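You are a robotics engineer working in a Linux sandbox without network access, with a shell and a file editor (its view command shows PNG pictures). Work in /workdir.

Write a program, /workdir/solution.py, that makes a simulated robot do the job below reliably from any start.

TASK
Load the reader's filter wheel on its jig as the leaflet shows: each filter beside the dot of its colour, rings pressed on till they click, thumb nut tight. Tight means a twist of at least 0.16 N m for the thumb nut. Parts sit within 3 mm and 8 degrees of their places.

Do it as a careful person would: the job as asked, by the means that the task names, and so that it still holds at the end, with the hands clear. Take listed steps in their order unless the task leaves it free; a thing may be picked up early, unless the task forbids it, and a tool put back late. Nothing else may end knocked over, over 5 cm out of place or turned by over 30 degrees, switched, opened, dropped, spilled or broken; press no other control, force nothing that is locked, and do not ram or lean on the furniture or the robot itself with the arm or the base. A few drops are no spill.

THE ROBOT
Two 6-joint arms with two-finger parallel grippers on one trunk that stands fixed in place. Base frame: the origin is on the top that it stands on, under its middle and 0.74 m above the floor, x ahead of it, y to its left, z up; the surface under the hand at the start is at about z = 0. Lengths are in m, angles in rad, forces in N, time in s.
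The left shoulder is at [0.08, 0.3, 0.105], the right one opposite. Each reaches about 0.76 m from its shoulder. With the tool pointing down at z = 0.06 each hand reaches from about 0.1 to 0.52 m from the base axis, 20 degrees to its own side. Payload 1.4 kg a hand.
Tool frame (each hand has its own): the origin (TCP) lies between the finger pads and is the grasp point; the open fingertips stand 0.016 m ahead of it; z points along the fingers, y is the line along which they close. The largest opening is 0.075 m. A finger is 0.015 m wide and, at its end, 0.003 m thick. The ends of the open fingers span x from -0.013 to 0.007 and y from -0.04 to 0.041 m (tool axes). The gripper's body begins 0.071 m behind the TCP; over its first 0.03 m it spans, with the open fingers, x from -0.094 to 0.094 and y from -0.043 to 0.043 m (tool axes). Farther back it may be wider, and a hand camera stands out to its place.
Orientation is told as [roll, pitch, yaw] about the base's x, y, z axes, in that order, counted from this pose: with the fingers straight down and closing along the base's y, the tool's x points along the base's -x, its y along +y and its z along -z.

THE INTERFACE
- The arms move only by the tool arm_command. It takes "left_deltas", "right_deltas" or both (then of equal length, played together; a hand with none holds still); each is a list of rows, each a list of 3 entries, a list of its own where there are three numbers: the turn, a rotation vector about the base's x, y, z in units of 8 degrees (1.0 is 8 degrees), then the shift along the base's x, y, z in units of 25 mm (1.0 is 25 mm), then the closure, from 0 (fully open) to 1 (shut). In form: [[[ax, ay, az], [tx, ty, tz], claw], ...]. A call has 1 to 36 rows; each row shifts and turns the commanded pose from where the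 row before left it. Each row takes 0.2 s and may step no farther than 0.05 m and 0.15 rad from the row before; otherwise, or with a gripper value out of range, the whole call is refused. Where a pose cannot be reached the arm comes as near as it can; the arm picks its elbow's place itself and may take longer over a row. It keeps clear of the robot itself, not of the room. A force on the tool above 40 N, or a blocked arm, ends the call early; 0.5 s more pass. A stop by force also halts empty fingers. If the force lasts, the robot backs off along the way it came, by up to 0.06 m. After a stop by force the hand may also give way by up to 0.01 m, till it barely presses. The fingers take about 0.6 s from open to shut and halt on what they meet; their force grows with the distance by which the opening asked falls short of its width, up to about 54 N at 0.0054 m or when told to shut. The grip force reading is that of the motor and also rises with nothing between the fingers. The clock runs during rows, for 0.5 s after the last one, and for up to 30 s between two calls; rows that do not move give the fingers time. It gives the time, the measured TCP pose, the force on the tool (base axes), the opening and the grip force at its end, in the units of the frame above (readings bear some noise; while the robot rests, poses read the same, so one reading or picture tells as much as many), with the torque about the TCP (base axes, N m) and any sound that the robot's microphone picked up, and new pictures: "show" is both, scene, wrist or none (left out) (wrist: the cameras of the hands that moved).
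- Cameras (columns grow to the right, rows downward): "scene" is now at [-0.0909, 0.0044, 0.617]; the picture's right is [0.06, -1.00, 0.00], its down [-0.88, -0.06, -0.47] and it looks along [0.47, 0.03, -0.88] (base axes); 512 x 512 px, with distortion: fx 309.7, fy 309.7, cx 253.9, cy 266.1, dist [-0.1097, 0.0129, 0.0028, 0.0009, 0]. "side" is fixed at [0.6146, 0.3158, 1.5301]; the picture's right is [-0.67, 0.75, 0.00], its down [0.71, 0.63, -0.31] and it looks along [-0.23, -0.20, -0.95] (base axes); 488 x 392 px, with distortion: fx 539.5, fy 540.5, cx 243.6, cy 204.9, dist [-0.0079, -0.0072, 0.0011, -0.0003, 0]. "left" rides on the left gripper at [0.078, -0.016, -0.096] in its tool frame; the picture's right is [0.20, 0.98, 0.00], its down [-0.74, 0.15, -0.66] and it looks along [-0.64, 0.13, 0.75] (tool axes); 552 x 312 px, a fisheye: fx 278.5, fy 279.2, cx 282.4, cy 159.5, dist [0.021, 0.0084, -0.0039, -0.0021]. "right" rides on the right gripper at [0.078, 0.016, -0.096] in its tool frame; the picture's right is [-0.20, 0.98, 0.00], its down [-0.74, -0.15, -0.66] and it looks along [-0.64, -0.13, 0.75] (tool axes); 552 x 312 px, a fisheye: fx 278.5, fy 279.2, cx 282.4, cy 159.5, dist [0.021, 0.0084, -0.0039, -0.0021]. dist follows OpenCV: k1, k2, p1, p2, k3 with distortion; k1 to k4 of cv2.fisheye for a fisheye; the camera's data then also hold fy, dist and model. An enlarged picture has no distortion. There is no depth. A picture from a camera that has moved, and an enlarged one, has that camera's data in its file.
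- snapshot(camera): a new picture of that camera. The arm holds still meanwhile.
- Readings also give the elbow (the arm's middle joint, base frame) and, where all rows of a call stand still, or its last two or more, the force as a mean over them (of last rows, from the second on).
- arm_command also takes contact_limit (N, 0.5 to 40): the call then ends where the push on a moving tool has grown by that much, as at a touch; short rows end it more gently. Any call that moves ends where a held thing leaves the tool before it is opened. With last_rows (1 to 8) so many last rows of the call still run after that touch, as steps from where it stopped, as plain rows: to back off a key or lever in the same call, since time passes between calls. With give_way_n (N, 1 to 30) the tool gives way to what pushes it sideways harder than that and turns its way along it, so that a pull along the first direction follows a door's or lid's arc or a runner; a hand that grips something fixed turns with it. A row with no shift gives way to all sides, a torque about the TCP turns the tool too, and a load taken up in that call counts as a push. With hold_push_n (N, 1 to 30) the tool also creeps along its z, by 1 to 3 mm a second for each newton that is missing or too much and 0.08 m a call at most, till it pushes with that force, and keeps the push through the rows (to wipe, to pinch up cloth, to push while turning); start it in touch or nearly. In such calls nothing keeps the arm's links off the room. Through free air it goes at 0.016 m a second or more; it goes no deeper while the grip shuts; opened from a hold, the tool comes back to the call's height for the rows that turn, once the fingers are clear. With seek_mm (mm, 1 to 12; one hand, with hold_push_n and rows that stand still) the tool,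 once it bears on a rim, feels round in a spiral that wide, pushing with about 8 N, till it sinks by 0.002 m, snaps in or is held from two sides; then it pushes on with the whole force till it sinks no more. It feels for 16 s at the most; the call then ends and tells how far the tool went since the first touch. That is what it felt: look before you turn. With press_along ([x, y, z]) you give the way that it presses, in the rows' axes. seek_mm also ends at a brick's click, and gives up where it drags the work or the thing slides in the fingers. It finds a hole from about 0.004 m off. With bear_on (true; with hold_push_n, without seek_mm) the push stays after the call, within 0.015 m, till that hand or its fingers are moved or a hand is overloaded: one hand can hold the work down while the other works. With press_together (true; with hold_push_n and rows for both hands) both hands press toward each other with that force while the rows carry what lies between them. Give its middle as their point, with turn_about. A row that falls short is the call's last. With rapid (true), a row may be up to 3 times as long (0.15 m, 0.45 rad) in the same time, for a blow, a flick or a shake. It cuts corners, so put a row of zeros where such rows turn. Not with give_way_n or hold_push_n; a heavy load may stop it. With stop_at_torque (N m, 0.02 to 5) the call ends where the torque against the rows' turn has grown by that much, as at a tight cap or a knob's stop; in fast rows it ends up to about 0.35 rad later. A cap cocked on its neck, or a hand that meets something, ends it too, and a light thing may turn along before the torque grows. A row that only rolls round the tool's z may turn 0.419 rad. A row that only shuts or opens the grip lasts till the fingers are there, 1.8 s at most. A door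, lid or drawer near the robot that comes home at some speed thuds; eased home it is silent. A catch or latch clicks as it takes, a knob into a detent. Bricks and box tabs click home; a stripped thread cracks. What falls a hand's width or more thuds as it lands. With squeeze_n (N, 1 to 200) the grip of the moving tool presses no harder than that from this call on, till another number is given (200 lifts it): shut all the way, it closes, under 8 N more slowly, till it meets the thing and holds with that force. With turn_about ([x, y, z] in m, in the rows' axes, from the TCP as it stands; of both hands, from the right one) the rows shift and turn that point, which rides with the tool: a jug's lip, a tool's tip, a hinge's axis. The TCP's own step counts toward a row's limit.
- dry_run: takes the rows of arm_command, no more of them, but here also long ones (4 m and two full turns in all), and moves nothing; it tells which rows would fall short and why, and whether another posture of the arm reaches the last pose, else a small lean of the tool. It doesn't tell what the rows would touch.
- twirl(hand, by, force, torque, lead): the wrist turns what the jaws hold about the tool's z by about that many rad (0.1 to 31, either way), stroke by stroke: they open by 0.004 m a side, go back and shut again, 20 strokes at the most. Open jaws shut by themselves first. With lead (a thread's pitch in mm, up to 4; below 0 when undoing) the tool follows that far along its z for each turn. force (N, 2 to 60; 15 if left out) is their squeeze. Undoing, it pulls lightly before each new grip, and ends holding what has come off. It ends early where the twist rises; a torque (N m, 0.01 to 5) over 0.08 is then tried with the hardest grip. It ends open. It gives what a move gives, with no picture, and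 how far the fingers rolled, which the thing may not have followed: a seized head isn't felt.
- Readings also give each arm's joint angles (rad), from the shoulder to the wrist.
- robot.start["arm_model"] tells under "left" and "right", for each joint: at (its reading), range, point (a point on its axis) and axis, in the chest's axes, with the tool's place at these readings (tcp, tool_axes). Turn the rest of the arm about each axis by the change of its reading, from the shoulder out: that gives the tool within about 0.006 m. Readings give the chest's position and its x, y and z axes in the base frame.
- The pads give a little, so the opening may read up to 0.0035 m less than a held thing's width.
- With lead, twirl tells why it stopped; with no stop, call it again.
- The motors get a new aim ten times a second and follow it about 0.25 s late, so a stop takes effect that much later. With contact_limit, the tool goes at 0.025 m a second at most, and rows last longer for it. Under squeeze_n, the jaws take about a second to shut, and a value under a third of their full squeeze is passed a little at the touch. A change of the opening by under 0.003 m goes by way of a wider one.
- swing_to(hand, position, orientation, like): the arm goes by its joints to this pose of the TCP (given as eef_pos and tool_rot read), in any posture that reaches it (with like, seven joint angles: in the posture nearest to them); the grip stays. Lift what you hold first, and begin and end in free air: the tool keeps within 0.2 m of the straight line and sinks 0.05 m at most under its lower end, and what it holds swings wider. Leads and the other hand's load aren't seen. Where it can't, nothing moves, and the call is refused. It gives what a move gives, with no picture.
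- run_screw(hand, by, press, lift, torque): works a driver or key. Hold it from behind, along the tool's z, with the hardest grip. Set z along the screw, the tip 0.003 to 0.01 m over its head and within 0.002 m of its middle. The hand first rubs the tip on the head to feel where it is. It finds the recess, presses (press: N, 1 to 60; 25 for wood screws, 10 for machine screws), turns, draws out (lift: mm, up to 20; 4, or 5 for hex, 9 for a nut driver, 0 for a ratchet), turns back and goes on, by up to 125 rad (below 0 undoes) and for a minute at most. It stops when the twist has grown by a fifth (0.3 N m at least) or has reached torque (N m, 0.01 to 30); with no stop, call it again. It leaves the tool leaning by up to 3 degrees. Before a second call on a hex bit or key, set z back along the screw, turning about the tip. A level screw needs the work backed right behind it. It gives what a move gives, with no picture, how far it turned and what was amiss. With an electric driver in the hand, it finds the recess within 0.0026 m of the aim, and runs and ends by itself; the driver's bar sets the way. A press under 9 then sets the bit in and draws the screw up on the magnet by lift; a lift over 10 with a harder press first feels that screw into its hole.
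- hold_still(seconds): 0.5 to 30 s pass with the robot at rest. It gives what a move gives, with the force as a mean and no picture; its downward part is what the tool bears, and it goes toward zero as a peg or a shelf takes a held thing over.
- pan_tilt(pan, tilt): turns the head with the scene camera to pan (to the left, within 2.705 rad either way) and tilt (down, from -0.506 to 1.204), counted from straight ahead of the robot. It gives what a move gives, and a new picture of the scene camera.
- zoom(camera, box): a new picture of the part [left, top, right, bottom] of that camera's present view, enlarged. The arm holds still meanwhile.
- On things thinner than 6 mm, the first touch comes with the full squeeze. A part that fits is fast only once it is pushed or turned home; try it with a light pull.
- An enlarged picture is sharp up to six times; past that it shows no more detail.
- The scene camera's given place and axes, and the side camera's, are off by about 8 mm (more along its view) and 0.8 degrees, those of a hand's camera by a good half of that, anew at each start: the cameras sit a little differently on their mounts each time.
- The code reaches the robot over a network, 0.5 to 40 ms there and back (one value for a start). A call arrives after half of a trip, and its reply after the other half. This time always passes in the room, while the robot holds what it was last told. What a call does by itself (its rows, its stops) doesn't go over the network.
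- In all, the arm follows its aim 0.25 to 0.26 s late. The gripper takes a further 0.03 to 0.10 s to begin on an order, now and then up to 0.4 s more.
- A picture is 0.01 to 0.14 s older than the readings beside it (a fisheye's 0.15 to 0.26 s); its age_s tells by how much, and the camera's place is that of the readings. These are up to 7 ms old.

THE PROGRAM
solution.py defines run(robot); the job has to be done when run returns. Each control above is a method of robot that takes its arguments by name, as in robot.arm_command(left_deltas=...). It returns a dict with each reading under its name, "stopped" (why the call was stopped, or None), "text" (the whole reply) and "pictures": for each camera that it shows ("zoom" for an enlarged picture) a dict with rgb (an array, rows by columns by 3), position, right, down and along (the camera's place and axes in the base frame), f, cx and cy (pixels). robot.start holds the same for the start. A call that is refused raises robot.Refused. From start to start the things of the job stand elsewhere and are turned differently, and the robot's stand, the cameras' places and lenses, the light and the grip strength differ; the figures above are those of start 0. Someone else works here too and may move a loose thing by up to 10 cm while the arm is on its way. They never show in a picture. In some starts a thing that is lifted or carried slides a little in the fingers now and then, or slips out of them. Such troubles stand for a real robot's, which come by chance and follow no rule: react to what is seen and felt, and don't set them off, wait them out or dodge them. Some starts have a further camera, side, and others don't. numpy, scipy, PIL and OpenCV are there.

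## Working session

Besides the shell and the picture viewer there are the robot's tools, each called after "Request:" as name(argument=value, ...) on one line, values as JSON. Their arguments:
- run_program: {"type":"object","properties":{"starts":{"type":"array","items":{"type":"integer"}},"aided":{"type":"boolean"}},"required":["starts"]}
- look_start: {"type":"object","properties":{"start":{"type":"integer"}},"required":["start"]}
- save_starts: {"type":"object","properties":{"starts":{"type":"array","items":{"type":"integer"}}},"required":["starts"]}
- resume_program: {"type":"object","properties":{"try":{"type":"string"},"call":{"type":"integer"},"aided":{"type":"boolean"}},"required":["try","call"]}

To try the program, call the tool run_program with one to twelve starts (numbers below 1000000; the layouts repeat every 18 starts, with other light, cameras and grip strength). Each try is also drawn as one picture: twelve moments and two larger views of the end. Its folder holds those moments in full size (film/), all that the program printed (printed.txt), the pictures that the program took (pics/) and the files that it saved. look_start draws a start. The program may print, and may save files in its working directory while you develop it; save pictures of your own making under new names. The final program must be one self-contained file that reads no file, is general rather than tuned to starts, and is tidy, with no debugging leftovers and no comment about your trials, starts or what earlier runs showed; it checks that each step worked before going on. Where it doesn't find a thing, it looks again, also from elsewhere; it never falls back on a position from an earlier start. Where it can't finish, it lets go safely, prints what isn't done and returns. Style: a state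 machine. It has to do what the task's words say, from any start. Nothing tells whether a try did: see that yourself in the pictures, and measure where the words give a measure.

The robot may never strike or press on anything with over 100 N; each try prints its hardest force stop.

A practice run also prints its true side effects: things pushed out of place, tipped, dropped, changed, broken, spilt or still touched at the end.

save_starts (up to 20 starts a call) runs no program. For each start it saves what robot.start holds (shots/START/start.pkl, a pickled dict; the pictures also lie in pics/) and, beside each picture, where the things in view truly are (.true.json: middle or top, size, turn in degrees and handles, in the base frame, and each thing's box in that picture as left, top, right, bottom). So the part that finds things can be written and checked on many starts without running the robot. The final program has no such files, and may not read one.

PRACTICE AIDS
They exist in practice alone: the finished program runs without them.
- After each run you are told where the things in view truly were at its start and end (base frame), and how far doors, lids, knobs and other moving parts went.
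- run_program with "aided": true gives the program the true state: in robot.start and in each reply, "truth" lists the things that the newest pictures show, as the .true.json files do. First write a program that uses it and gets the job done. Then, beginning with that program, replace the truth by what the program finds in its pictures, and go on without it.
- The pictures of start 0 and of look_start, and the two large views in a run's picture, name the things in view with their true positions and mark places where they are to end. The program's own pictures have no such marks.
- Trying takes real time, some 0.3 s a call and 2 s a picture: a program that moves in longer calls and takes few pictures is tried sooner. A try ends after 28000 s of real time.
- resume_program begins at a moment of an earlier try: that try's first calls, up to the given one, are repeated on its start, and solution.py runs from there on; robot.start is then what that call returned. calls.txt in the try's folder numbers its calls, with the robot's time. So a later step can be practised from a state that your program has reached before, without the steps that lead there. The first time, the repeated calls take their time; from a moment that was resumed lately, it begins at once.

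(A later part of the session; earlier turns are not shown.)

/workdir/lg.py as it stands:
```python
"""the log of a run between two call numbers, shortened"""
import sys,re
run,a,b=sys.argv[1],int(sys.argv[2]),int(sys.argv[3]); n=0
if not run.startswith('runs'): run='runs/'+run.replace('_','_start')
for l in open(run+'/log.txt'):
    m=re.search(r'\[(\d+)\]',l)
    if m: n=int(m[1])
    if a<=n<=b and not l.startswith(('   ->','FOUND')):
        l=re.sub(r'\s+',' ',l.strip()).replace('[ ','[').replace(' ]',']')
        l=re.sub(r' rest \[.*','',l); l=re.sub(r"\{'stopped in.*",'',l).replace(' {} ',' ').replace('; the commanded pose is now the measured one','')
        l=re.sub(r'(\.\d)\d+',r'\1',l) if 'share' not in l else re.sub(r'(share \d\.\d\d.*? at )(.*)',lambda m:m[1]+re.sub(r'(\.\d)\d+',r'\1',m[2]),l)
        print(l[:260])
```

```bash
cd /workdir; cat src/e_arm.py src/f_bench.py
```

```text
# ---------------------------------------------------------------- the arms

class Chain:
    """An arm's kinematics, for many postures at once."""

    # How far the joints keep from their ends. A nearly straight arm doesn't follow well.
    LOW_MARGIN = np.array([3, 3, 24, 3, 3, 3]) * DEG
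    HIGH_MARGIN = 3 * DEG
    WRIST, MOST_BEND = 3, 78 * DEG      # the wrist's true angle beyond which the hand meets the forearm

    def __init__(self, model, chest):
        self.used = [index for index, (low, high) in enumerate(model["range"]) if high > low]
        self.rest = np.array(model["at"])[self.used]
        self.low, self.high = np.array(model["range"])[self.used].T
        self.low, self.high = self.low + self.LOW_MARGIN, self.high - self.HIGH_MARGIN
        self.points = np.array(model["point"])[self.used] + chest
        self.axes = np.array(model["axis"])[self.used]
        self.axes /= np.linalg.norm(self.axes, axis=1, keepdims=True)
        self.tool = pose(np.add(model["tcp"], chest), Rotation.from_matrix(np.transpose(model["tool_axes"])).as_matrix())
        self.foot = self.points[0] * (1, 1, 0)

    def forward(self, joints):
        """Tool poses (n x 4 x 4) and the tool's step (turn, shift) for each joint (n x 6 x 6)."""
        frames, axes, points = np.tile(np.eye(4), (len(joints), 1, 1)), [], []
        for axis, point, angle in zip(self.axes, self.points, (joints - self.rest).T[..., None, None]):
            axes.append(frames[:, :3, :3] @ axis)
            points.append(frames[:, :3, :3] @ point + frames[:, :3, 3])
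            link, cross = np.tile(np.eye(4), (len(joints), 1, 1)), skew(axis)
            link[:, :3, :3] += np.sin(angle) * cross + (1 - np.cos(angle)) * (cross @ cross)
            link[:, :3, 3] = point - link[:, :3, :3] @ point
            frames = frames @ link
        frames, axes, points = frames @ self.tool, np.stack(axes, 1), np.stack(points, 1)
        return frames, np.concatenate([axes, np.cross(axes, frames[:, None, :3, 3] - points)], 2).transpose(0, 2, 1)

    def self_room(self, joints, points):
        """For each posture, how near points on the tool come to the line from the foot by the shoulder to the elbow."""
        swept, swing = spread_over(self.forward(joints)[0], points), joints[:, :1] - self.rest[0]
        turn = Rotation.from_rotvec(swing * self.axes[0])
        upper = Rotation.from_rotvec((joints[:, 1:2] - self.rest[1]) * self.axes[1]).apply(self.points[2] - self.points[1])
        shoulder = self.foot + turn.apply(self.points[1] - self.foot)
        gaps = []
        for way in (self.foot - shoulder, turn.apply(upper)):
            offsets, way = swept - shoulder[:, None], way[:, None]
            share = np.clip((offsets * way).sum(-1) / (way * way).sum(-1), 0, 1)
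            gaps.append(np.linalg.norm(offsets - share[..., None] * way, axis=-1).min(axis=1))
        return np.minimum(*gaps)

    def azimuth(self, places):
        way = np.asarray(places) - self.foot
        return np.arctan2(way[..., 1], way[..., 0])

    def inverse(self, goals, turn_weight=0.2, beyond=0.0):
        """The joint angles that come nearest to the goals, and the misses in m; beyond widens their range."""
        joints = np.tile(self.rest, (len(goals), 1))
        joints[:, 0] = self.azimuth(goals[:, :3, 3]) * self.axes[0, 2]
        joints[:, 5] = wrap(np.arctan2(-goals[:, 0, 1], goals[:, 1, 1]) - self.azimuth(goals[:, :3, 3])) * self.axes[5, 2]
        low, high, weight = self.low - beyond, self.high + beyond, np.r_[[turn_weight] * 3, 1, 1, 1]
        for _ in range(18):
            joints = np.clip(joints, low, high)
            frames, effect = self.forward(joints)
            turn = Rotation.from_matrix(goals[:, :3, :3] @ frames[:, :3, :3].transpose(0, 2, 1)).as_rotvec()
            miss, effect = np.c_[turn, goals[:, :3, 3] - frames[:, :3, 3]] * weight, effect * weight[:, None]
            step = self._descend(effect, miss)
            free = ~((joints <= low) & (step < 0) | (joints >= high) & (step > 0))
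            step = self._descend(effect * free[:, None], miss)
            joints = joints + step * np.minimum(1, 0.5 / (np.abs(step).max(1, keepdims=True) + 1e-12))
        return np.clip(joints, low, high), np.linalg.norm(miss, axis=1)

    @staticmethod
    def _descend(effect, miss):
        across = effect.transpose(0, 2, 1)
        return np.linalg.solve(across @ effect + 1e-6 * np.eye(6), across @ miss[..., None])[..., 0]


class Arm:
    """One arm. Its poses are where the tool is believed to be, which is not where the motors read it."""

    # Joint offsets, the sag of the four joints that bear weight, and the lean and shift of the foot.
    MODEL_GUESS = np.r_[np.r_[np.zeros(6), 0.7, 0.5, 2.1, 3.8, 0, -0.9] * DEG, -2 * MM, 0, 2 * MM]
    MODEL_DOUBT = np.r_[np.r_[0.5, 0.8, 0.7, 3, 2, 2.5, 0.2, 0.25, 0.6, 1.8, 0.15, 0.25] * DEG, [1.2 * MM] * 3]
    LOCAL_DOUBT = spread(0.3, 0.8)
    PLAY = 0.35 * DEG           # about how far the arm can swing on its foot with the motor at rest
    CAMERA_PLACE = np.array([0.078, -0.016, -0.096])

    def __init__(self, robot, side, belief):
        self.robot, self.side, self.belief = robot, side, belief
        self.chain = Chain(robot.start["arm_model"][side], np.array(robot.start["chest position"]))
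        self.block, self.local = belief.add(self.MODEL_DOUBT), belief.add(self.LOCAL_DOUBT)
        self.play = belief.add(np.array([self.PLAY / 2]))
        belief.mean[self.block] = self.MODEL_GUESS
        # In the start posture the readings have the tool's place right, though not its axes.
        self.gauge = np.zeros((6, len(self.MODEL_GUESS)))
        self.gauge[3:, :-3] = self._basis(self.chain.rest[None])[0, 3:, :-3]
        self.reading, self.closure, self.heard, self.has_bearings = None, 0.0, "", False
        self.take(robot.start)
        self.command, self.samples = self.reading, 1
        self.lens = robot.start["pictures"][side]
        mount = pose(self.CAMERA_PLACE * (1, 1 if side == "left" else -1, 1),
                     self.reading[:3, :3].T @ camera_pose(self.lens)[:3, :3])
        self.camera = Body(belief, self, mount, spread(0.5, 4))

    def take(self, reply):
        """Takes over the readings of a reply."""
        reading = pose(reply[f"{self.side}_eef_pos"],
                       Rotation.from_euler("xyz", reply[f"{self.side}_tool_rot"]).as_matrix() @ TOOL_DOWN)
        if self.reading is not None:
            step = difference(reading, self.reading)
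            way = norm(step[3:]) + 0.15 * norm(step[:3])
            if way > 0.2 * MM:
                self.belief.fade(self.local, 0.96 * np.exp(-way / 0.25), self.LOCAL_DOUBT)
        self.reading, self.joints = reading, np.array(reply[f"{self.side}_joint angles"])[self.chain.used]
        self.opening, self.force = reply[f"{self.side}_opening"], np.array(reply[f"{self.side}_wrist_force"])
        self.basis = self._basis(self.joints[None])[0]
        self.swing = self.basis[:, :1] + self.gauge[:, :1]
        self.chain.high[Chain.WRIST] = Chain.MOST_BEND - max(self.belief.mean[self.block][Chain.WRIST], 0)
        self.heard += str(reply.get("heard", ""))
        return reply

    def _basis(self, joints):
        """How the model's errors move the tool in each posture: n x 6 x errors."""
        frames, effect = self.chain.forward(joints)
        lever = frames[:, :3, :3] @ (-0.044, 0, -0.13)
        load = -(effect[:, 5] + effect[:, 0] * lever[:, 1:2] - effect[:, 1] * lever[:, 0:1]) / 0.3
        foot = np.array([carried(frame[:3, 3] - self.chain.foot) for frame in frames])[:, :, [0, 1, 3, 4, 5]]
        return np.concatenate([effect, (effect * load[:, None])[:, :, 1:5], foot], axis=2) - self.gauge

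    def pose(self):
        mean = self.belief.mean
        return nudged(self.reading, self.basis @ mean[self.block] + self.swing @ mean[self.play] + mean[self.local])

    def place(self):
        return self.pose()[:3, 3]

    def effect(self, point):
        out, lever = np.zeros((6, len(self.belief.mean))), carried(point - self.place())
        out[:, self.block], out[:, self.play], out[:, self.local] = lever @ self.basis, lever @ self.swing, lever
        return out

    def errors(self, joints):
        """The steps from what the motors read to where the tool is, in these postures."""
        return self._basis(joints) @ self.belief.mean[self.block] + self.belief.mean[self.local]

    def readings_for(self, goals, rounds=2):
        """What the motors have to read for the tool to be at the goals."""
        goals = readings = np.array(goals)
        for _ in range(rounds):
            error = self.errors(self.chain.inverse(readings, beyond=0.25)[0])
            readings = goals.copy()
            readings[:, :3, :3] = Rotation.from_rotvec(-error[:, :3]).as_matrix() @ goals[:, :3, :3]
            readings[:, :3, 3] -= error[:, 3:]
        return readings

    def rows(self, readings, stride):
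        """Rows that lead on from the last command through the readings, stride at most at a time."""
        rows, last = [], self.command
        for reading in readings:
            step = difference(reading, last)
            count = int(max(norm(step[3:]) / stride, norm(step[:3]) / min(0.14, 6 * stride))) + 1
            rows += [self.row(step / count)] * count
            last = reading
        return rows

    def row(self, step=np.zeros(6)):
        return [(step[:3] / (8 * DEG)).tolist(), (step[3:] / 0.025).tolist(), self.closure]

    def send(self, rows, **options):
        """Plays the rows and keeps track of the commanded pose; returns the last reply."""
        for first in range(0, len(rows), 36):
            batch = rows[first:first + 36]
            reply = self.take(self.robot.arm_command(**{f"{self.side}_deltas": batch}, show="none", **options))
            if reply["stopped"] or fell_short(reply) or "hold_push_n" in options:
                self.lose_track()
                return reply
            for turn, shift, _ in batch:
                self.command = nudged(self.command, np.r_[np.multiply(turn, 8 * DEG), np.multiply(shift, 0.025)])
        return reply

    def lose_track(self):
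        """After a move that the robot steered by itself, the reading is the best guess of the command."""
        self.command, self.samples = self.reading, 1
        self.loosen()

    def loosen(self):
        """The foot's joint may now be anywhere within its play."""
        self.belief.fade(self.play, 0, np.array([self.PLAY / 2]))
        self.belief.mean[self.play] = self.PLAY / 3

    def glide(self, readings, stride, snug=False):
        """Moves through free air. A snug move comes in from one side, then from above, which takes up play and friction."""
        top, swing = raised(readings[-1], 4 * MM), self.joints[0]
        if snug:
            aside = pose(self.chain.foot) @ pose(rotation=rot(-2.2 * self.PLAY * self.chain.axes[0])) @ pose(-self.chain.foot) @ top
            rows = self.rows([*readings[:-1], aside], stride) + [self.row()]
            rows += [self.row(difference(top, aside) / 3)] * 3 + [self.row(difference(readings[-1], top) / 2)] * 2
        else:
            rows = self.rows(readings, stride)
        reply = self.send(rows + [self.row()] * 2)
        lag = difference(self.reading, self.command)
        if reply["stopped"] or fell_short(reply) or norm(lag[3:]) > 0.022 or norm(lag[:3]) > 5 * DEG:
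            return False
        self.samples = min(self.samples + 1, 3) if norm(lag[3:]) < 6 * MM else 1
        self.command = nudged(self.command, lag / self.samples)
        if snug:
            self.belief.fade(self.play, 0, np.array([self.PLAY / 10]))
        elif abs(self.joints[0] - swing) > self.PLAY / 2:
            self.loosen()
        return True

    def move(self, goal, stride=0.008, snug=False):
        """Moves the tool to the goal in a straight line through free air."""
        return self.glide(self.readings_for([goal]), stride, snug)

    def lower(self, depth, stride=0.003):
        """Goes straight down by depth, softly, whether or not something is in the way."""
        return self.send(self.rows([raised(self.command, -depth)], stride) + [self.row()] * 2)

    def ease(self):
        """Takes off the push with which the hand bears on something, so that it doesn't spring aside as it lets go."""
        if norm(self.reading[:3, 3] - self.command[:3, 3]) > 2.5 * MM:
            self.send(self.rows([self.reading], 0.003) + [self.row()] * 2)

    def set_opening(self, opening, **options):
        self.closure, self.heard = float(np.clip(1 - opening / 0.075, 0, 1)), ""
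        self.loosen()
        return self.send([self.row()] * 2, **options)


def fell_short(reply):
    return any("out of reach" in key for key in reply)


def camera_pose(picture):
    axes = np.transpose([picture["right"], picture["down"], picture["along"]])
    return pose(picture["position"], Rotation.from_matrix(axes).as_matrix())


def lens_pixel(lens, point):
    """Where a point, given in the camera's frame, shows in its plain picture."""
    flat, depth = point[:2], max(point[2], 1e-3)
    k = lens.get("dist", np.zeros(5))
    if lens.get("model") == "fisheye":
        angle = np.arctan2(norm(flat), depth)
        flat = flat / (norm(flat) + 1e-9) * angle * np.polyval([*k[::-1], 1], angle ** 2)
    else:
        flat = flat / depth * np.polyval([k[1], k[0], 1], min(norm(flat / depth) ** 2, 2))
    return lens["f"] * flat + (lens["cx"], lens["cy"])
# ---------------------------------------------------------------- the bench: looking, and keeping clear

# How unsure a pose is at first, and how far it may change unnoticed, by where the thing is.
ON_TABLE = spread((0.1, 0.1, 20), (30, 30, 0.2))
PUSHED = spread((0.05, 0.05, 4), (6, 6, 0.1))
ROLLED = spread(6, 4)
SEATED = spread((3, 3, 4), 2)
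GRIPPED = spread((0.5, 1.0, 0.7), (1.0, 0.4, 0.7))
SLIPPED = spread((1, 4, 2), (2, 0.3, 2))
FIXED = spread(0.01, 0.01)
PICTURE_NOISE = np.diag(spread(0.1, 0.12) ** 2)
EDGE_ERROR = 0.12 * MM
# How much of a thing's outline has to show for it to count as seen, and for there to be no doubt how it lies.
SEEN, SURE = 0.45, 0.65


class Head:
    """The head with the scene camera."""

    side = "scene"

    def __init__(self, robot, belief):
        self.robot, self.lens = robot, robot.start["pictures"]["scene"]
        self.camera = Body(belief, self, np.eye(4), spread(0.7, (5, 5, 7)))
        self.belief = belief

    def pose(self):
        return camera_pose(self.lens)

    def effect(self, point):
        return np.zeros((6, len(self.belief.mean)))

    def face(self, point):
        """Turns to the point and returns the whole view."""
        way = point - self.pose()[:3, 3]
        tilt = np.clip(np.arctan2(-way[2], norm(way[:2])), 0, 1.2)
        lens = self.robot.pan_tilt(pan=float(np.arctan2(way[1], way[0])), tilt=float(tilt))["pictures"]["scene"]
        matrix = np.array([[lens["f"], 0, lens["cx"]], [0, lens["f"], lens["cy"]], [0, 0, 1]])
        self.lens = lens
< truncated lines 286-329 >
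...   commonest = some[(np.linalg.norm(some - some[:, None], axis=-1) < 0.05).sum(axis=0).argmax()]
        alike = shown & (np.linalg.norm(tints - commonest, axis=-1) < 0.09)
        return (alike & (light[..., 1] > np.median(light[alike & sample, 1]) - 0.6)).any(axis=0)

    def gaps(self, points):
        local = apply(inv(self.jig.pose()), points)
        cell = np.clip(np.round((local[..., :2] + self.REACH) / self.CELL).astype(int), 0, len(self.distances) - 1)
        return to_block(self.distances[cell[..., 0], cell[..., 1]], local[..., 2] - self.HEIGHT)


def to_block(sideways, above):
    """The distance from a block that stands on the table, below zero inside it."""
    return np.where((sideways > 0) & (above > 0), np.hypot(sideways, above), np.maximum(sideways, above))


class Bench:
    """All that is known of the table and what stands on it."""

    def __init__(self, robot):
        self.robot, self.belief = robot, Belief()
        self.head = Head(robot, self.belief)
        self.arms = [Arm(robot, side, self.belief) for side in ("left", "right")]
        self.things, self.jig, self.clutter = [], None, None
        self.mirages = []           # where a tumbled part seemed to be, but wasn't on a closer look

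    def loose(self, kind=None, colour=""):
        """The parts of that kind and colour, or all parts, that are known to stand about."""
        return [thing for thing in self.things if thing.parent is None
                and (thing.kind in PARTS if kind is None else thing.kind is kind and thing.colour == colour)]

    def forget(self, thing):
        thing.attach(None, thing.pose(), ON_TABLE)
        self.things = [other for other in self.things if other is not thing]

    def view(self, owner, point, radius):
        """An enlarged picture of what lies within radius of point, by the head's or a hand's camera."""
        lens, local = owner.lens, apply(inv(owner.camera.pose()), point)
        size = np.array(lens["rgb"].shape[1::-1])
        half = np.clip(lens["f"] * np.arctan(radius / norm(local)), size[0] / 12, size[0] / 2.5)
        keep = np.minimum(half, size / 2)
        middle = np.clip(lens_pixel(lens, local), keep, size - keep)
        box = np.r_[np.maximum(middle - half, 0), np.minimum(middle + half, size)].astype(int)
        return View(self.robot.zoom(camera=owner.side, box=box.tolist())["pictures"]["zoom"], owner.camera)

    def gaze(self, point, radius):
        """A view by the head's camera."""
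        if not self.head.sees(point):
            self.head.face(point)
        return self.view(self.head, point, radius)

    def look(self, arm, point, radius):
        """A view by the arm's camera, with the arm's fingers marked in it."""
        view = self.view(arm, point, radius)
        for corners in finger_pieces(arm.opening):
            view.cover(apply(arm.pose(), corners))
        return view

    def close_up(self, arm, thing):
        return self.look(arm, thing.waist(), thing.kind.radius + thing.kind.margin)

    def match(self, body, shape, view, slack):
        """Looks for a body's shape in a view; slack is how far it may have moved."""
        view.pose, guess, axes = view.camera.pose(), body.pose(), turned(body.base())
        effect = body.effect(guess[:3, 3]) - view.camera.effect(guess[:3, 3])
        doubt = effect @ self.belief.cov @ effect.T + axes @ np.diag(slack ** 2) @ axes.T + PICTURE_NOISE
        hidden = self.screen(view, guess[:3, 3], body)
        first = Matcher(view, shape, guess, doubt, hidden).best()
        if first is None or first.share > SURE:
            return first
        second = Matcher(view, shape, guess, doubt + np.diag(spread(0.6, 2) ** 2), hidden).best()
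        return second if second is not None and second.share > first.share + 0.12 else first

    def screen(self, view, place, body=None):
        """A test for which points near place the things other than body hide from the view."""
        eye = view.pose[:3, 3]
        others = [(thing.kind.shape, inv(thing.pose())) for thing in self.things
                  if thing is not body and norm(thing.place() - place) < 0.22]

        def hidden(points):
            out = np.zeros(len(points), bool)
            for shape, frame in others:
                out |= shape.hides(apply(frame, points), apply(frame, eye), 0.6 * MM)
            return out
        return hidden

    def learn(self, body, view, match, slack, only_news=False):
        """Takes a match into the belief. One that surprises is put down to the body's having moved."""
        origin = body.place()
        effect = body.effect(origin) - view.camera.effect(origin)
        miss, noise = difference(match.pose, body.pose()) + match.rest, match.noise + PICTURE_NOISE
        if isinstance(body, Thing):
            blur, ray = EDGE_ERROR / body.kind.radius, origin - view.pose[:3, 3]
            noise[:3, :3] += np.eye(3) * (2 * blur) ** 2
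            noise[3:, 3:] += np.outer(ray, ray) * (blur / 2) ** 2
        if self.belief.surprise(effect, miss, noise) > 20 or only_news and norm(miss[3:]) > 2 * MM:
            self.belief.widen(body.block, slack)
        elif only_news:
            return
        if self.belief.surprise(effect, miss, noise) > 20 and isinstance(view.camera.parent, Arm):
            self.belief.widen(view.camera.parent.local, 1.5 * Arm.LOCAL_DOUBT)
        self.belief.update(effect, miss, noise)

    def sight(self, thing, view, slack, only_news=False, strict=False):
        """Finds a known thing in a view and learns from it; tells whether it is there."""
        match = self.match(thing, thing.kind.shape, view, slack)
        if match is None or match.share < (SURE if strict else SEEN) or match.count < 30:
            return False
        if thing.parent is None and thing.kind is not JIG and colour_name(view, thing.kind, match.pose) != thing.colour:
            return False
        if thing.kind.mark and slack is not FIXED and turn_to_mark(view, thing.kind, match.pose):
            return False
        self.learn(thing, view, match, slack, only_news)
        return True

    def take_bearings(self, landmark, view):
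        """Sights a fixed thing in a hand's view. If it isn't where it should be, that is put down to the arm."""
        arm, before = view.camera.parent, self.belief.cov.copy()
        if arm is self.head:
            return self.sight(landmark, view, FIXED)
        arm.has_bearings = self.sight(landmark, view, FIXED)
        if not arm.has_bearings:
            self.belief.widen(arm.block, Arm.MODEL_DOUBT)
            self.belief.widen(arm.local, 8 * Arm.LOCAL_DOUBT)
            arm.has_bearings = self.sight(landmark, view, FIXED)
        if not arm.has_bearings:
            self.belief.cov = before
        return arm.has_bearings

    def calibrate(self, arm):
        """Finds how the arm's camera sits by where it shows the fingers."""
        fingers = Body(self.belief, arm, np.eye(4), FIXED)
        view = self.view(arm, apply(arm.pose(), (0, 0, 0.004)), 0.058)
        match = self.match(fingers, fingers_shape(arm.opening), view, FIXED)
        if match is None or match.share < 0.6:
            return False
        self.learn(fingers, view, match, FIXED)
        return True

    def vacant(self, place, radius):
        """Whether something of that radius could stand at place, going by what is known."""
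        if self.jig is not None:
            x, y, _ = apply(inv(self.jig.pose()), place)
            if (abs(x) < 0.075 + radius / 2 and abs(y) < 0.085 + radius / 2) or (x < -0.15 and abs(y) < 0.24):
                return False
        return all(norm((thing.place() - place)[:2]) > thing.kind.radius + radius - 0.006
                   for thing in self.things if thing.parent is None and thing is not self.jig)

    def add(self, kind, colour, view, match, on_table):
        frame = upright(match.pose[:3, 3] * (1, 1, 0), yaw_of(match.pose)) if on_table else match.pose
        self.things.append(Thing(self.belief, kind, colour, frame, ON_TABLE if on_table else 1.5 * ROLLED))
        self.learn(self.things[-1], view, match, FIXED)

    def scan(self, view, middle, reach, kinds):
        """Adds the things of these kinds that a view shows upright on the table within reach of middle."""
        found, doubt = [], np.diag(spread((0.5, 0.5, 2), (3, 3, 2)) ** 2)
        for kind in kinds:
            for spot in spots(view, kind, middle, reach):
                frame = upright([*spot, 0])
                if not self.vacant(frame[:3, 3], kind.radius) or colour_name(view, kind, frame) is None:
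                    continue
                match = fit_anew(view, kind, frame, doubt)
                if match is None or match.share < (0.62 if kind.radius > 0.05 else 0.72) or match.count < 30:
                    continue
                # Upside down, a ring has much the same outline.
                other = kind is RING and fit_anew(view, kind, kind.resting(frame[:3, 3], rot((np.pi, 0, 0))), doubt)
                if not other or other.share < match.share:
                    found.append((match, kind, colour_name(view, kind, match.pose)))
        for match, kind, colour in sorted(found, key=lambda entry: -entry[0].share):
            if colour is not None and self.vacant(match.pose[:3, 3], kind.radius):
                self.add(kind, colour, view, match, True)

    def comb(self, view, middle, reach, kind, colours):
        """Adds the part of this kind and one of these colours that a view shows best, however and on whatever it lies."""
        eye, found = view.pose[:3, 3], []
        for guesses in tumbled_spots(view, kind, middle, reach):
            for rank, (ray, rotation) in enumerate(guesses):
                frame = self.settle(kind, rotation, eye, ray)
                if frame is None or colour_name(view, kind, frame) not in colours or self.taken(kind, frame, eye):
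                    continue
                doubt = np.diag(spread(7, 2) ** 2)
                doubt[3:, 3:] += np.outer(ray, ray) * (kind.radius / 4) ** 2
                match = fit_anew(view, kind, frame, doubt, self.screen(view, frame[:3, 3]))
                if match is not None and match.share > SURE and match.count > 45:
                    found.append(match)
                elif kind is RING and rank > 1 and (match is None or match.share < 0.4):
                    break       # much else has a ring's colour
        for match in sorted(found, key=lambda match: -match.count * (1 - 0.35 / match.share)):
            colour = colour_name(view, kind, match.pose)
            if colour in colours and not self.taken(kind, match.pose, eye) and view.frames(view.pixels(kind.rims(match.pose))).all():
                if kind is FILTER and lean_of(match.pose) > kind.most_lean:
                    turn = match.pose @ pose(rotation=rot((np.pi, 0, 0)))
                    match.pose = kind.about(apply(match.pose, UP * kind.waist), turn)
                self.add(kind, colour, view, match, lean_of(match.pose) < UPRIGHT and match.pose[2, 3] < 4 * MM)
                return True
        return False

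    def settle(self, kind, rotation, eye, ray):
        """The pose in which a part, turned so and with its waist on the line of sight, rests on what is known."""
        if ray[2] > -0.2:
            return None
        places = eye + np.outer((np.arange(0, 0.08, MM) - eye[2]) / ray[2], ray)
        free = self.clearance(places[:, None] + kind.rims(kind.about(np.zeros(3), rotation))) > -MM
        return kind.about(places[free.argmax()], rotation) if free.any() else None

    def taken(self, kind, frame, eye):
        """Whether what shows at frame is the leaflet, the clutter, a part that is known already or a known mirage."""
        waist = apply(frame, UP * kind.waist)
        ray = (waist - eye) / norm(waist - eye)
        x, y, _ = apply(inv(self.jig.pose()), waist - ray * waist[2] / ray[2])
        known = self.mirages + [thing.waist() for thing in self.things if thing.kind is kind]
        return ((x < -0.145 and abs(y) < 0.24) or self.elbow_room(waist[None]) < 0
                or any(norm(np.cross(place - eye, ray)) < 7 * MM for place in known))

    def find_again(self, thing, view):
        """Sights a loose part. If it isn't there as it was, it is forgotten and looked for nearby, lying any way."""
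        waist, astray = thing.waist(), thing.astray
        if not self.sight(thing, view, ROLLED if astray else PUSHED, strict=astray):
            self.forget(thing)
            if not self.comb(view, waist, 0.04, thing.kind, [thing.colour]) and astray:
                self.mirages.append(waist)

    def refresh(self, view, middle, reach):
        """Brings what is known of the loose parts within reach of middle up to date."""
        for thing in self.loose():
            if norm((thing.place() - middle)[:2]) < reach + thing.kind.radius and self.in_plain_sight(thing, view):
                self.find_again(thing, view)
        self.scan(view, middle, reach + 0.03, PARTS)

    def in_plain_sight(self, thing, view):
        points = ring_of_points(thing.pose(), thing.kind.radius, thing.kind.bulk[0][1])
        return (view.shows(view.pixels(points)) & ~self.screen(view, thing.place(), thing)(points)).mean() > 0.85

    def clearance(self, points, ignored=(), table=True):
        """The least distance to the table and the known things on it for each set of points (sets x points x 3)."""
        def to_cylinder(local, radius, height):
            return to_block(np.hypot(local[..., 0], local[..., 1]) - radius, np.abs(local[..., 2] - height / 2) - height / 2)

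        gaps = [to_cylinder(points, 0.06, 0.7), points[..., 2] + (0 if table else 1)]
        for arm in self.arms:
            local = points - arm.chain.foot
            gaps.append(to_block((np.abs(local[..., :2]) - (0.035, 0.1)).max(axis=-1), local[..., 2] - 0.005))
            if arm not in ignored:
                gaps.append(to_cylinder(local, 0.07, 0.3))
        if self.jig is not None:
            x, y, z = np.moveaxis(apply(inv(self.jig.pose()), points), -1, 0)
            plate = to_block(np.maximum(np.abs(x) - 0.08, np.abs(y) - 0.09), z - 0.008)
            leaflet = np.maximum.reduce([0.87 * (x + 0.135 + 0.55 * z), np.abs(y) - 0.22, z - 0.27])
            gaps += [plate, leaflet]
        low, high = points.min(axis=(0, 1)) - 0.1, points.max(axis=(0, 1)) + 0.1
        for thing in self.things:
            if thing not in ignored and (low < thing.place()).all() and (thing.place() < high).all():
                local = apply(inv(thing.pose()), points)
                gaps += [to_cylinder(local, *cylinder) for cylinder in thing.kind.bulk]
        return np.min([gap.min(axis=-1) for gap in gaps], axis=0)

    def elbow_room(self, points):
        """The same for all that isn't known by name; till that is mapped, it may be anywhere."""
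        gaps = points[..., 2] - Clutter.HEIGHT if self.clutter is None else self.clutter.gaps(points)
        return gaps.min(axis=-1)
```

```bash
cd /workdir; python3 lg.py 045_22 180 198
```

```text
[180] match wheel share 0.73 n 204 at [386.8 20.4 15.3] d [0. -0.1 0.1] [-0.5 0.9 0.3]
[180] match filter share 0.99 n 120 at [341.5 45.3 18.5] d [0.2 -0.5 0.] [-0.6 -0.0 0.3]
OFFSET [-0.2 0.1 -0.0]
=== [180] CHOOSE
PLAN green filter at pocket 4 <- green filter [251.4 -369.9 -0.] right cost 1.8 tilt 36 pick -80 put 40 cpu 1.5
=== [180] APPROACH green filter at pocket 4
[181] t=389.9 right rows 36 at [241.7 -311.6 95.8] yaw -80 lean 36.0 open 38.3 lag 1.0 0.4 F [1.9 0.4 0.5] M [-0.0, -0.0, 0.0]
[182] match filter share 0.86 n 128 at [248.9 -369.7 0.3] d [-0.1 -0.1 0.2] [-2.4 0.2 0.3]
[182] match filter share 0.88 n 131 at [251.1 -369.8 0.1] d [-0.0 -0.2 -0.1] [-0.1 0.0 0.0]
[182] match filter share 0.29 n 45 at [252.1 -345.9 1.0] d [0.0 0.0 0.] [0.7 -0.9 1.0]
[183] t=394.0 right rows 16 at [250.7 -362.3 53.6] yaw -80 lean 36.1 open 38.3 lag 1.2 0.3 F [0.8 0.1 0.6] M [0.0, 0.0, 0.0]
[184] match filter share 0.71 n 102 at [251.1 -369.5 0.4] d [-0.3 -0.1 -0.2] [-0.1 0.4 0.4]
=== [184] GRIP green filter at pocket 4
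[185] t=395.9 right rows 6 at [250.3 -362.1 26.5] yaw -80 lean 36.1 open 38.3 lag 1.3 0.2 F [-0.1 0.1 0.8] M [-0.0, 0.0, -0.0]
[186] t=397.1 right rows 2 at [250.4 -361.8 26.3] yaw -80 lean 36.1 open 23.1 lag 0.7 0.2 F [-0.1 -0.4 0.6] M [0.0, 0.0, -0.0]
[187] t=398.8 right rows 6 at [250.3 -361.7 53.0] yaw -80 lean 36.1 open 23.1 lag 1.4 0.2 F [-0.2 0.3 -1.] M [-0.0, -0.0, -0.0]
[188] match filter share 0.64 n 64 at [251.9 -369.2 27.6] d [0.1 -0.8 -0.5] [0.1 0.4 0.9]
[188] match filter share 0.67 n 67 at [251.9 -369.2 27.6] d [0.1 -0.9 -0.5] [0.1 0.4 0.9]
=== [188] CARRY green filter at pocket 4
[190] t=410.2 right rows 49 at [424.5 40.4 74.2] yaw 40 lean 35.8 open 23.1 lag 1.2 0.1 F [0.5 -0.4 0.6] M [-0.0, 0.0, 0.0]
=== [190] ALIGN green filter at pocket 4
[191] match filter share 0.72 n 72 at [432.5 45.5 47.9] d [1.9 -1.7 -0.2] [1.2 0.7 -0.6]
[191] match wheel share 0.69 n 119 at [386.9 18.7 14.6] d [-0.3 0.3 -0.0] [-0.2 -0.7 -0.3]
OFF True [-0.7 -0.2 31.4] lean 0.1 held [8.5 0.1 25.4]
[192] t=413.3 right rows 11 at [426.6 39.8 55.0] yaw 40 lean 35.5 open 23.0 lag 0.8 0.3 F [-1.8 -1.5 -0.5] M [-0.0, -0.0, 0.0]
[193] match filter share 0.78 n 43 at [433.0 44.9 29.2] d [0.3 0.3 -0.3] [0.4 0.0 -0.0]
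[193] match wheel share 0.78 n 146 at [387.3 18.9 15.0] d [-0.0 0.0 -0.1] [0.1 -0.5 0.0]
OFF True [0.2 -0.1 11.6] lean 0.5 held [8.5 0.1 25.4]
OFFSET [0.2 -0.1 11.6]
=== [193] INSERT green filter at pocket 4
[194] t=415.6 right rows 7 at [426.2 41.4 43.6] yaw 40 lean 35.7 open 23.0 lag 1.1 0.1 F [-0.6 -0.4 0.6] M [0.0, 0.0, 0.0]
[195] match filter share 0.89 n 13 at [432.8 47.4 15.3] d [-5.9 6.0 0.4] [0.6 0.8 -2.6]
[195] match wheel share 0.82 n 153 at [386.9 20.1 14.8] d [0.0 -0.1 -0.0] [-0.3 0.6 -0.1]
OFF False [0.2 0.4 0.2] lean 0.5 held [8.5 0.1 25.4]
OFFSET [0.2 0.4 0.2]
=== [195] RELEASE green filter at pocket 4
[196] t=417.1 right rows 2 at [425.7 41.5 43.3] yaw 40 lean 35.6 open 31.0 lag 0.9 0.1 F [0. 0.5 0.6] M [0.0, 0.0, -0.0]
[197] t=418.9 right rows 6 at [425.9 42.3 73.1] yaw 40 lean 35.6 open 31.0 lag 0.9 0.0 F [0.1 -0.3 -1.1] M [0.0, -0.0, 0.0]
[198] match wheel share 0.72 n 108 at [386.9 19.6 15.2] d [-0.1 0.1 0.1] [-0.2 0.1 0.1]
[198] match filter share 0.88 n 74 at [432.2 45.7 17.5] d [0.5 -0.9 -0.] [0.0 0.0 -0.2]
OFFSET [-0.0 -0.0 -0.1]
=== [198] CHOOSE
PLAN ring at pocket 1 <- ring [414.8 -224.3 -0.0] right cost 0.7 tilt 8 pick 10 put 50 cpu 8.7
=== [198] APPROACH ring at pocket 1
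```

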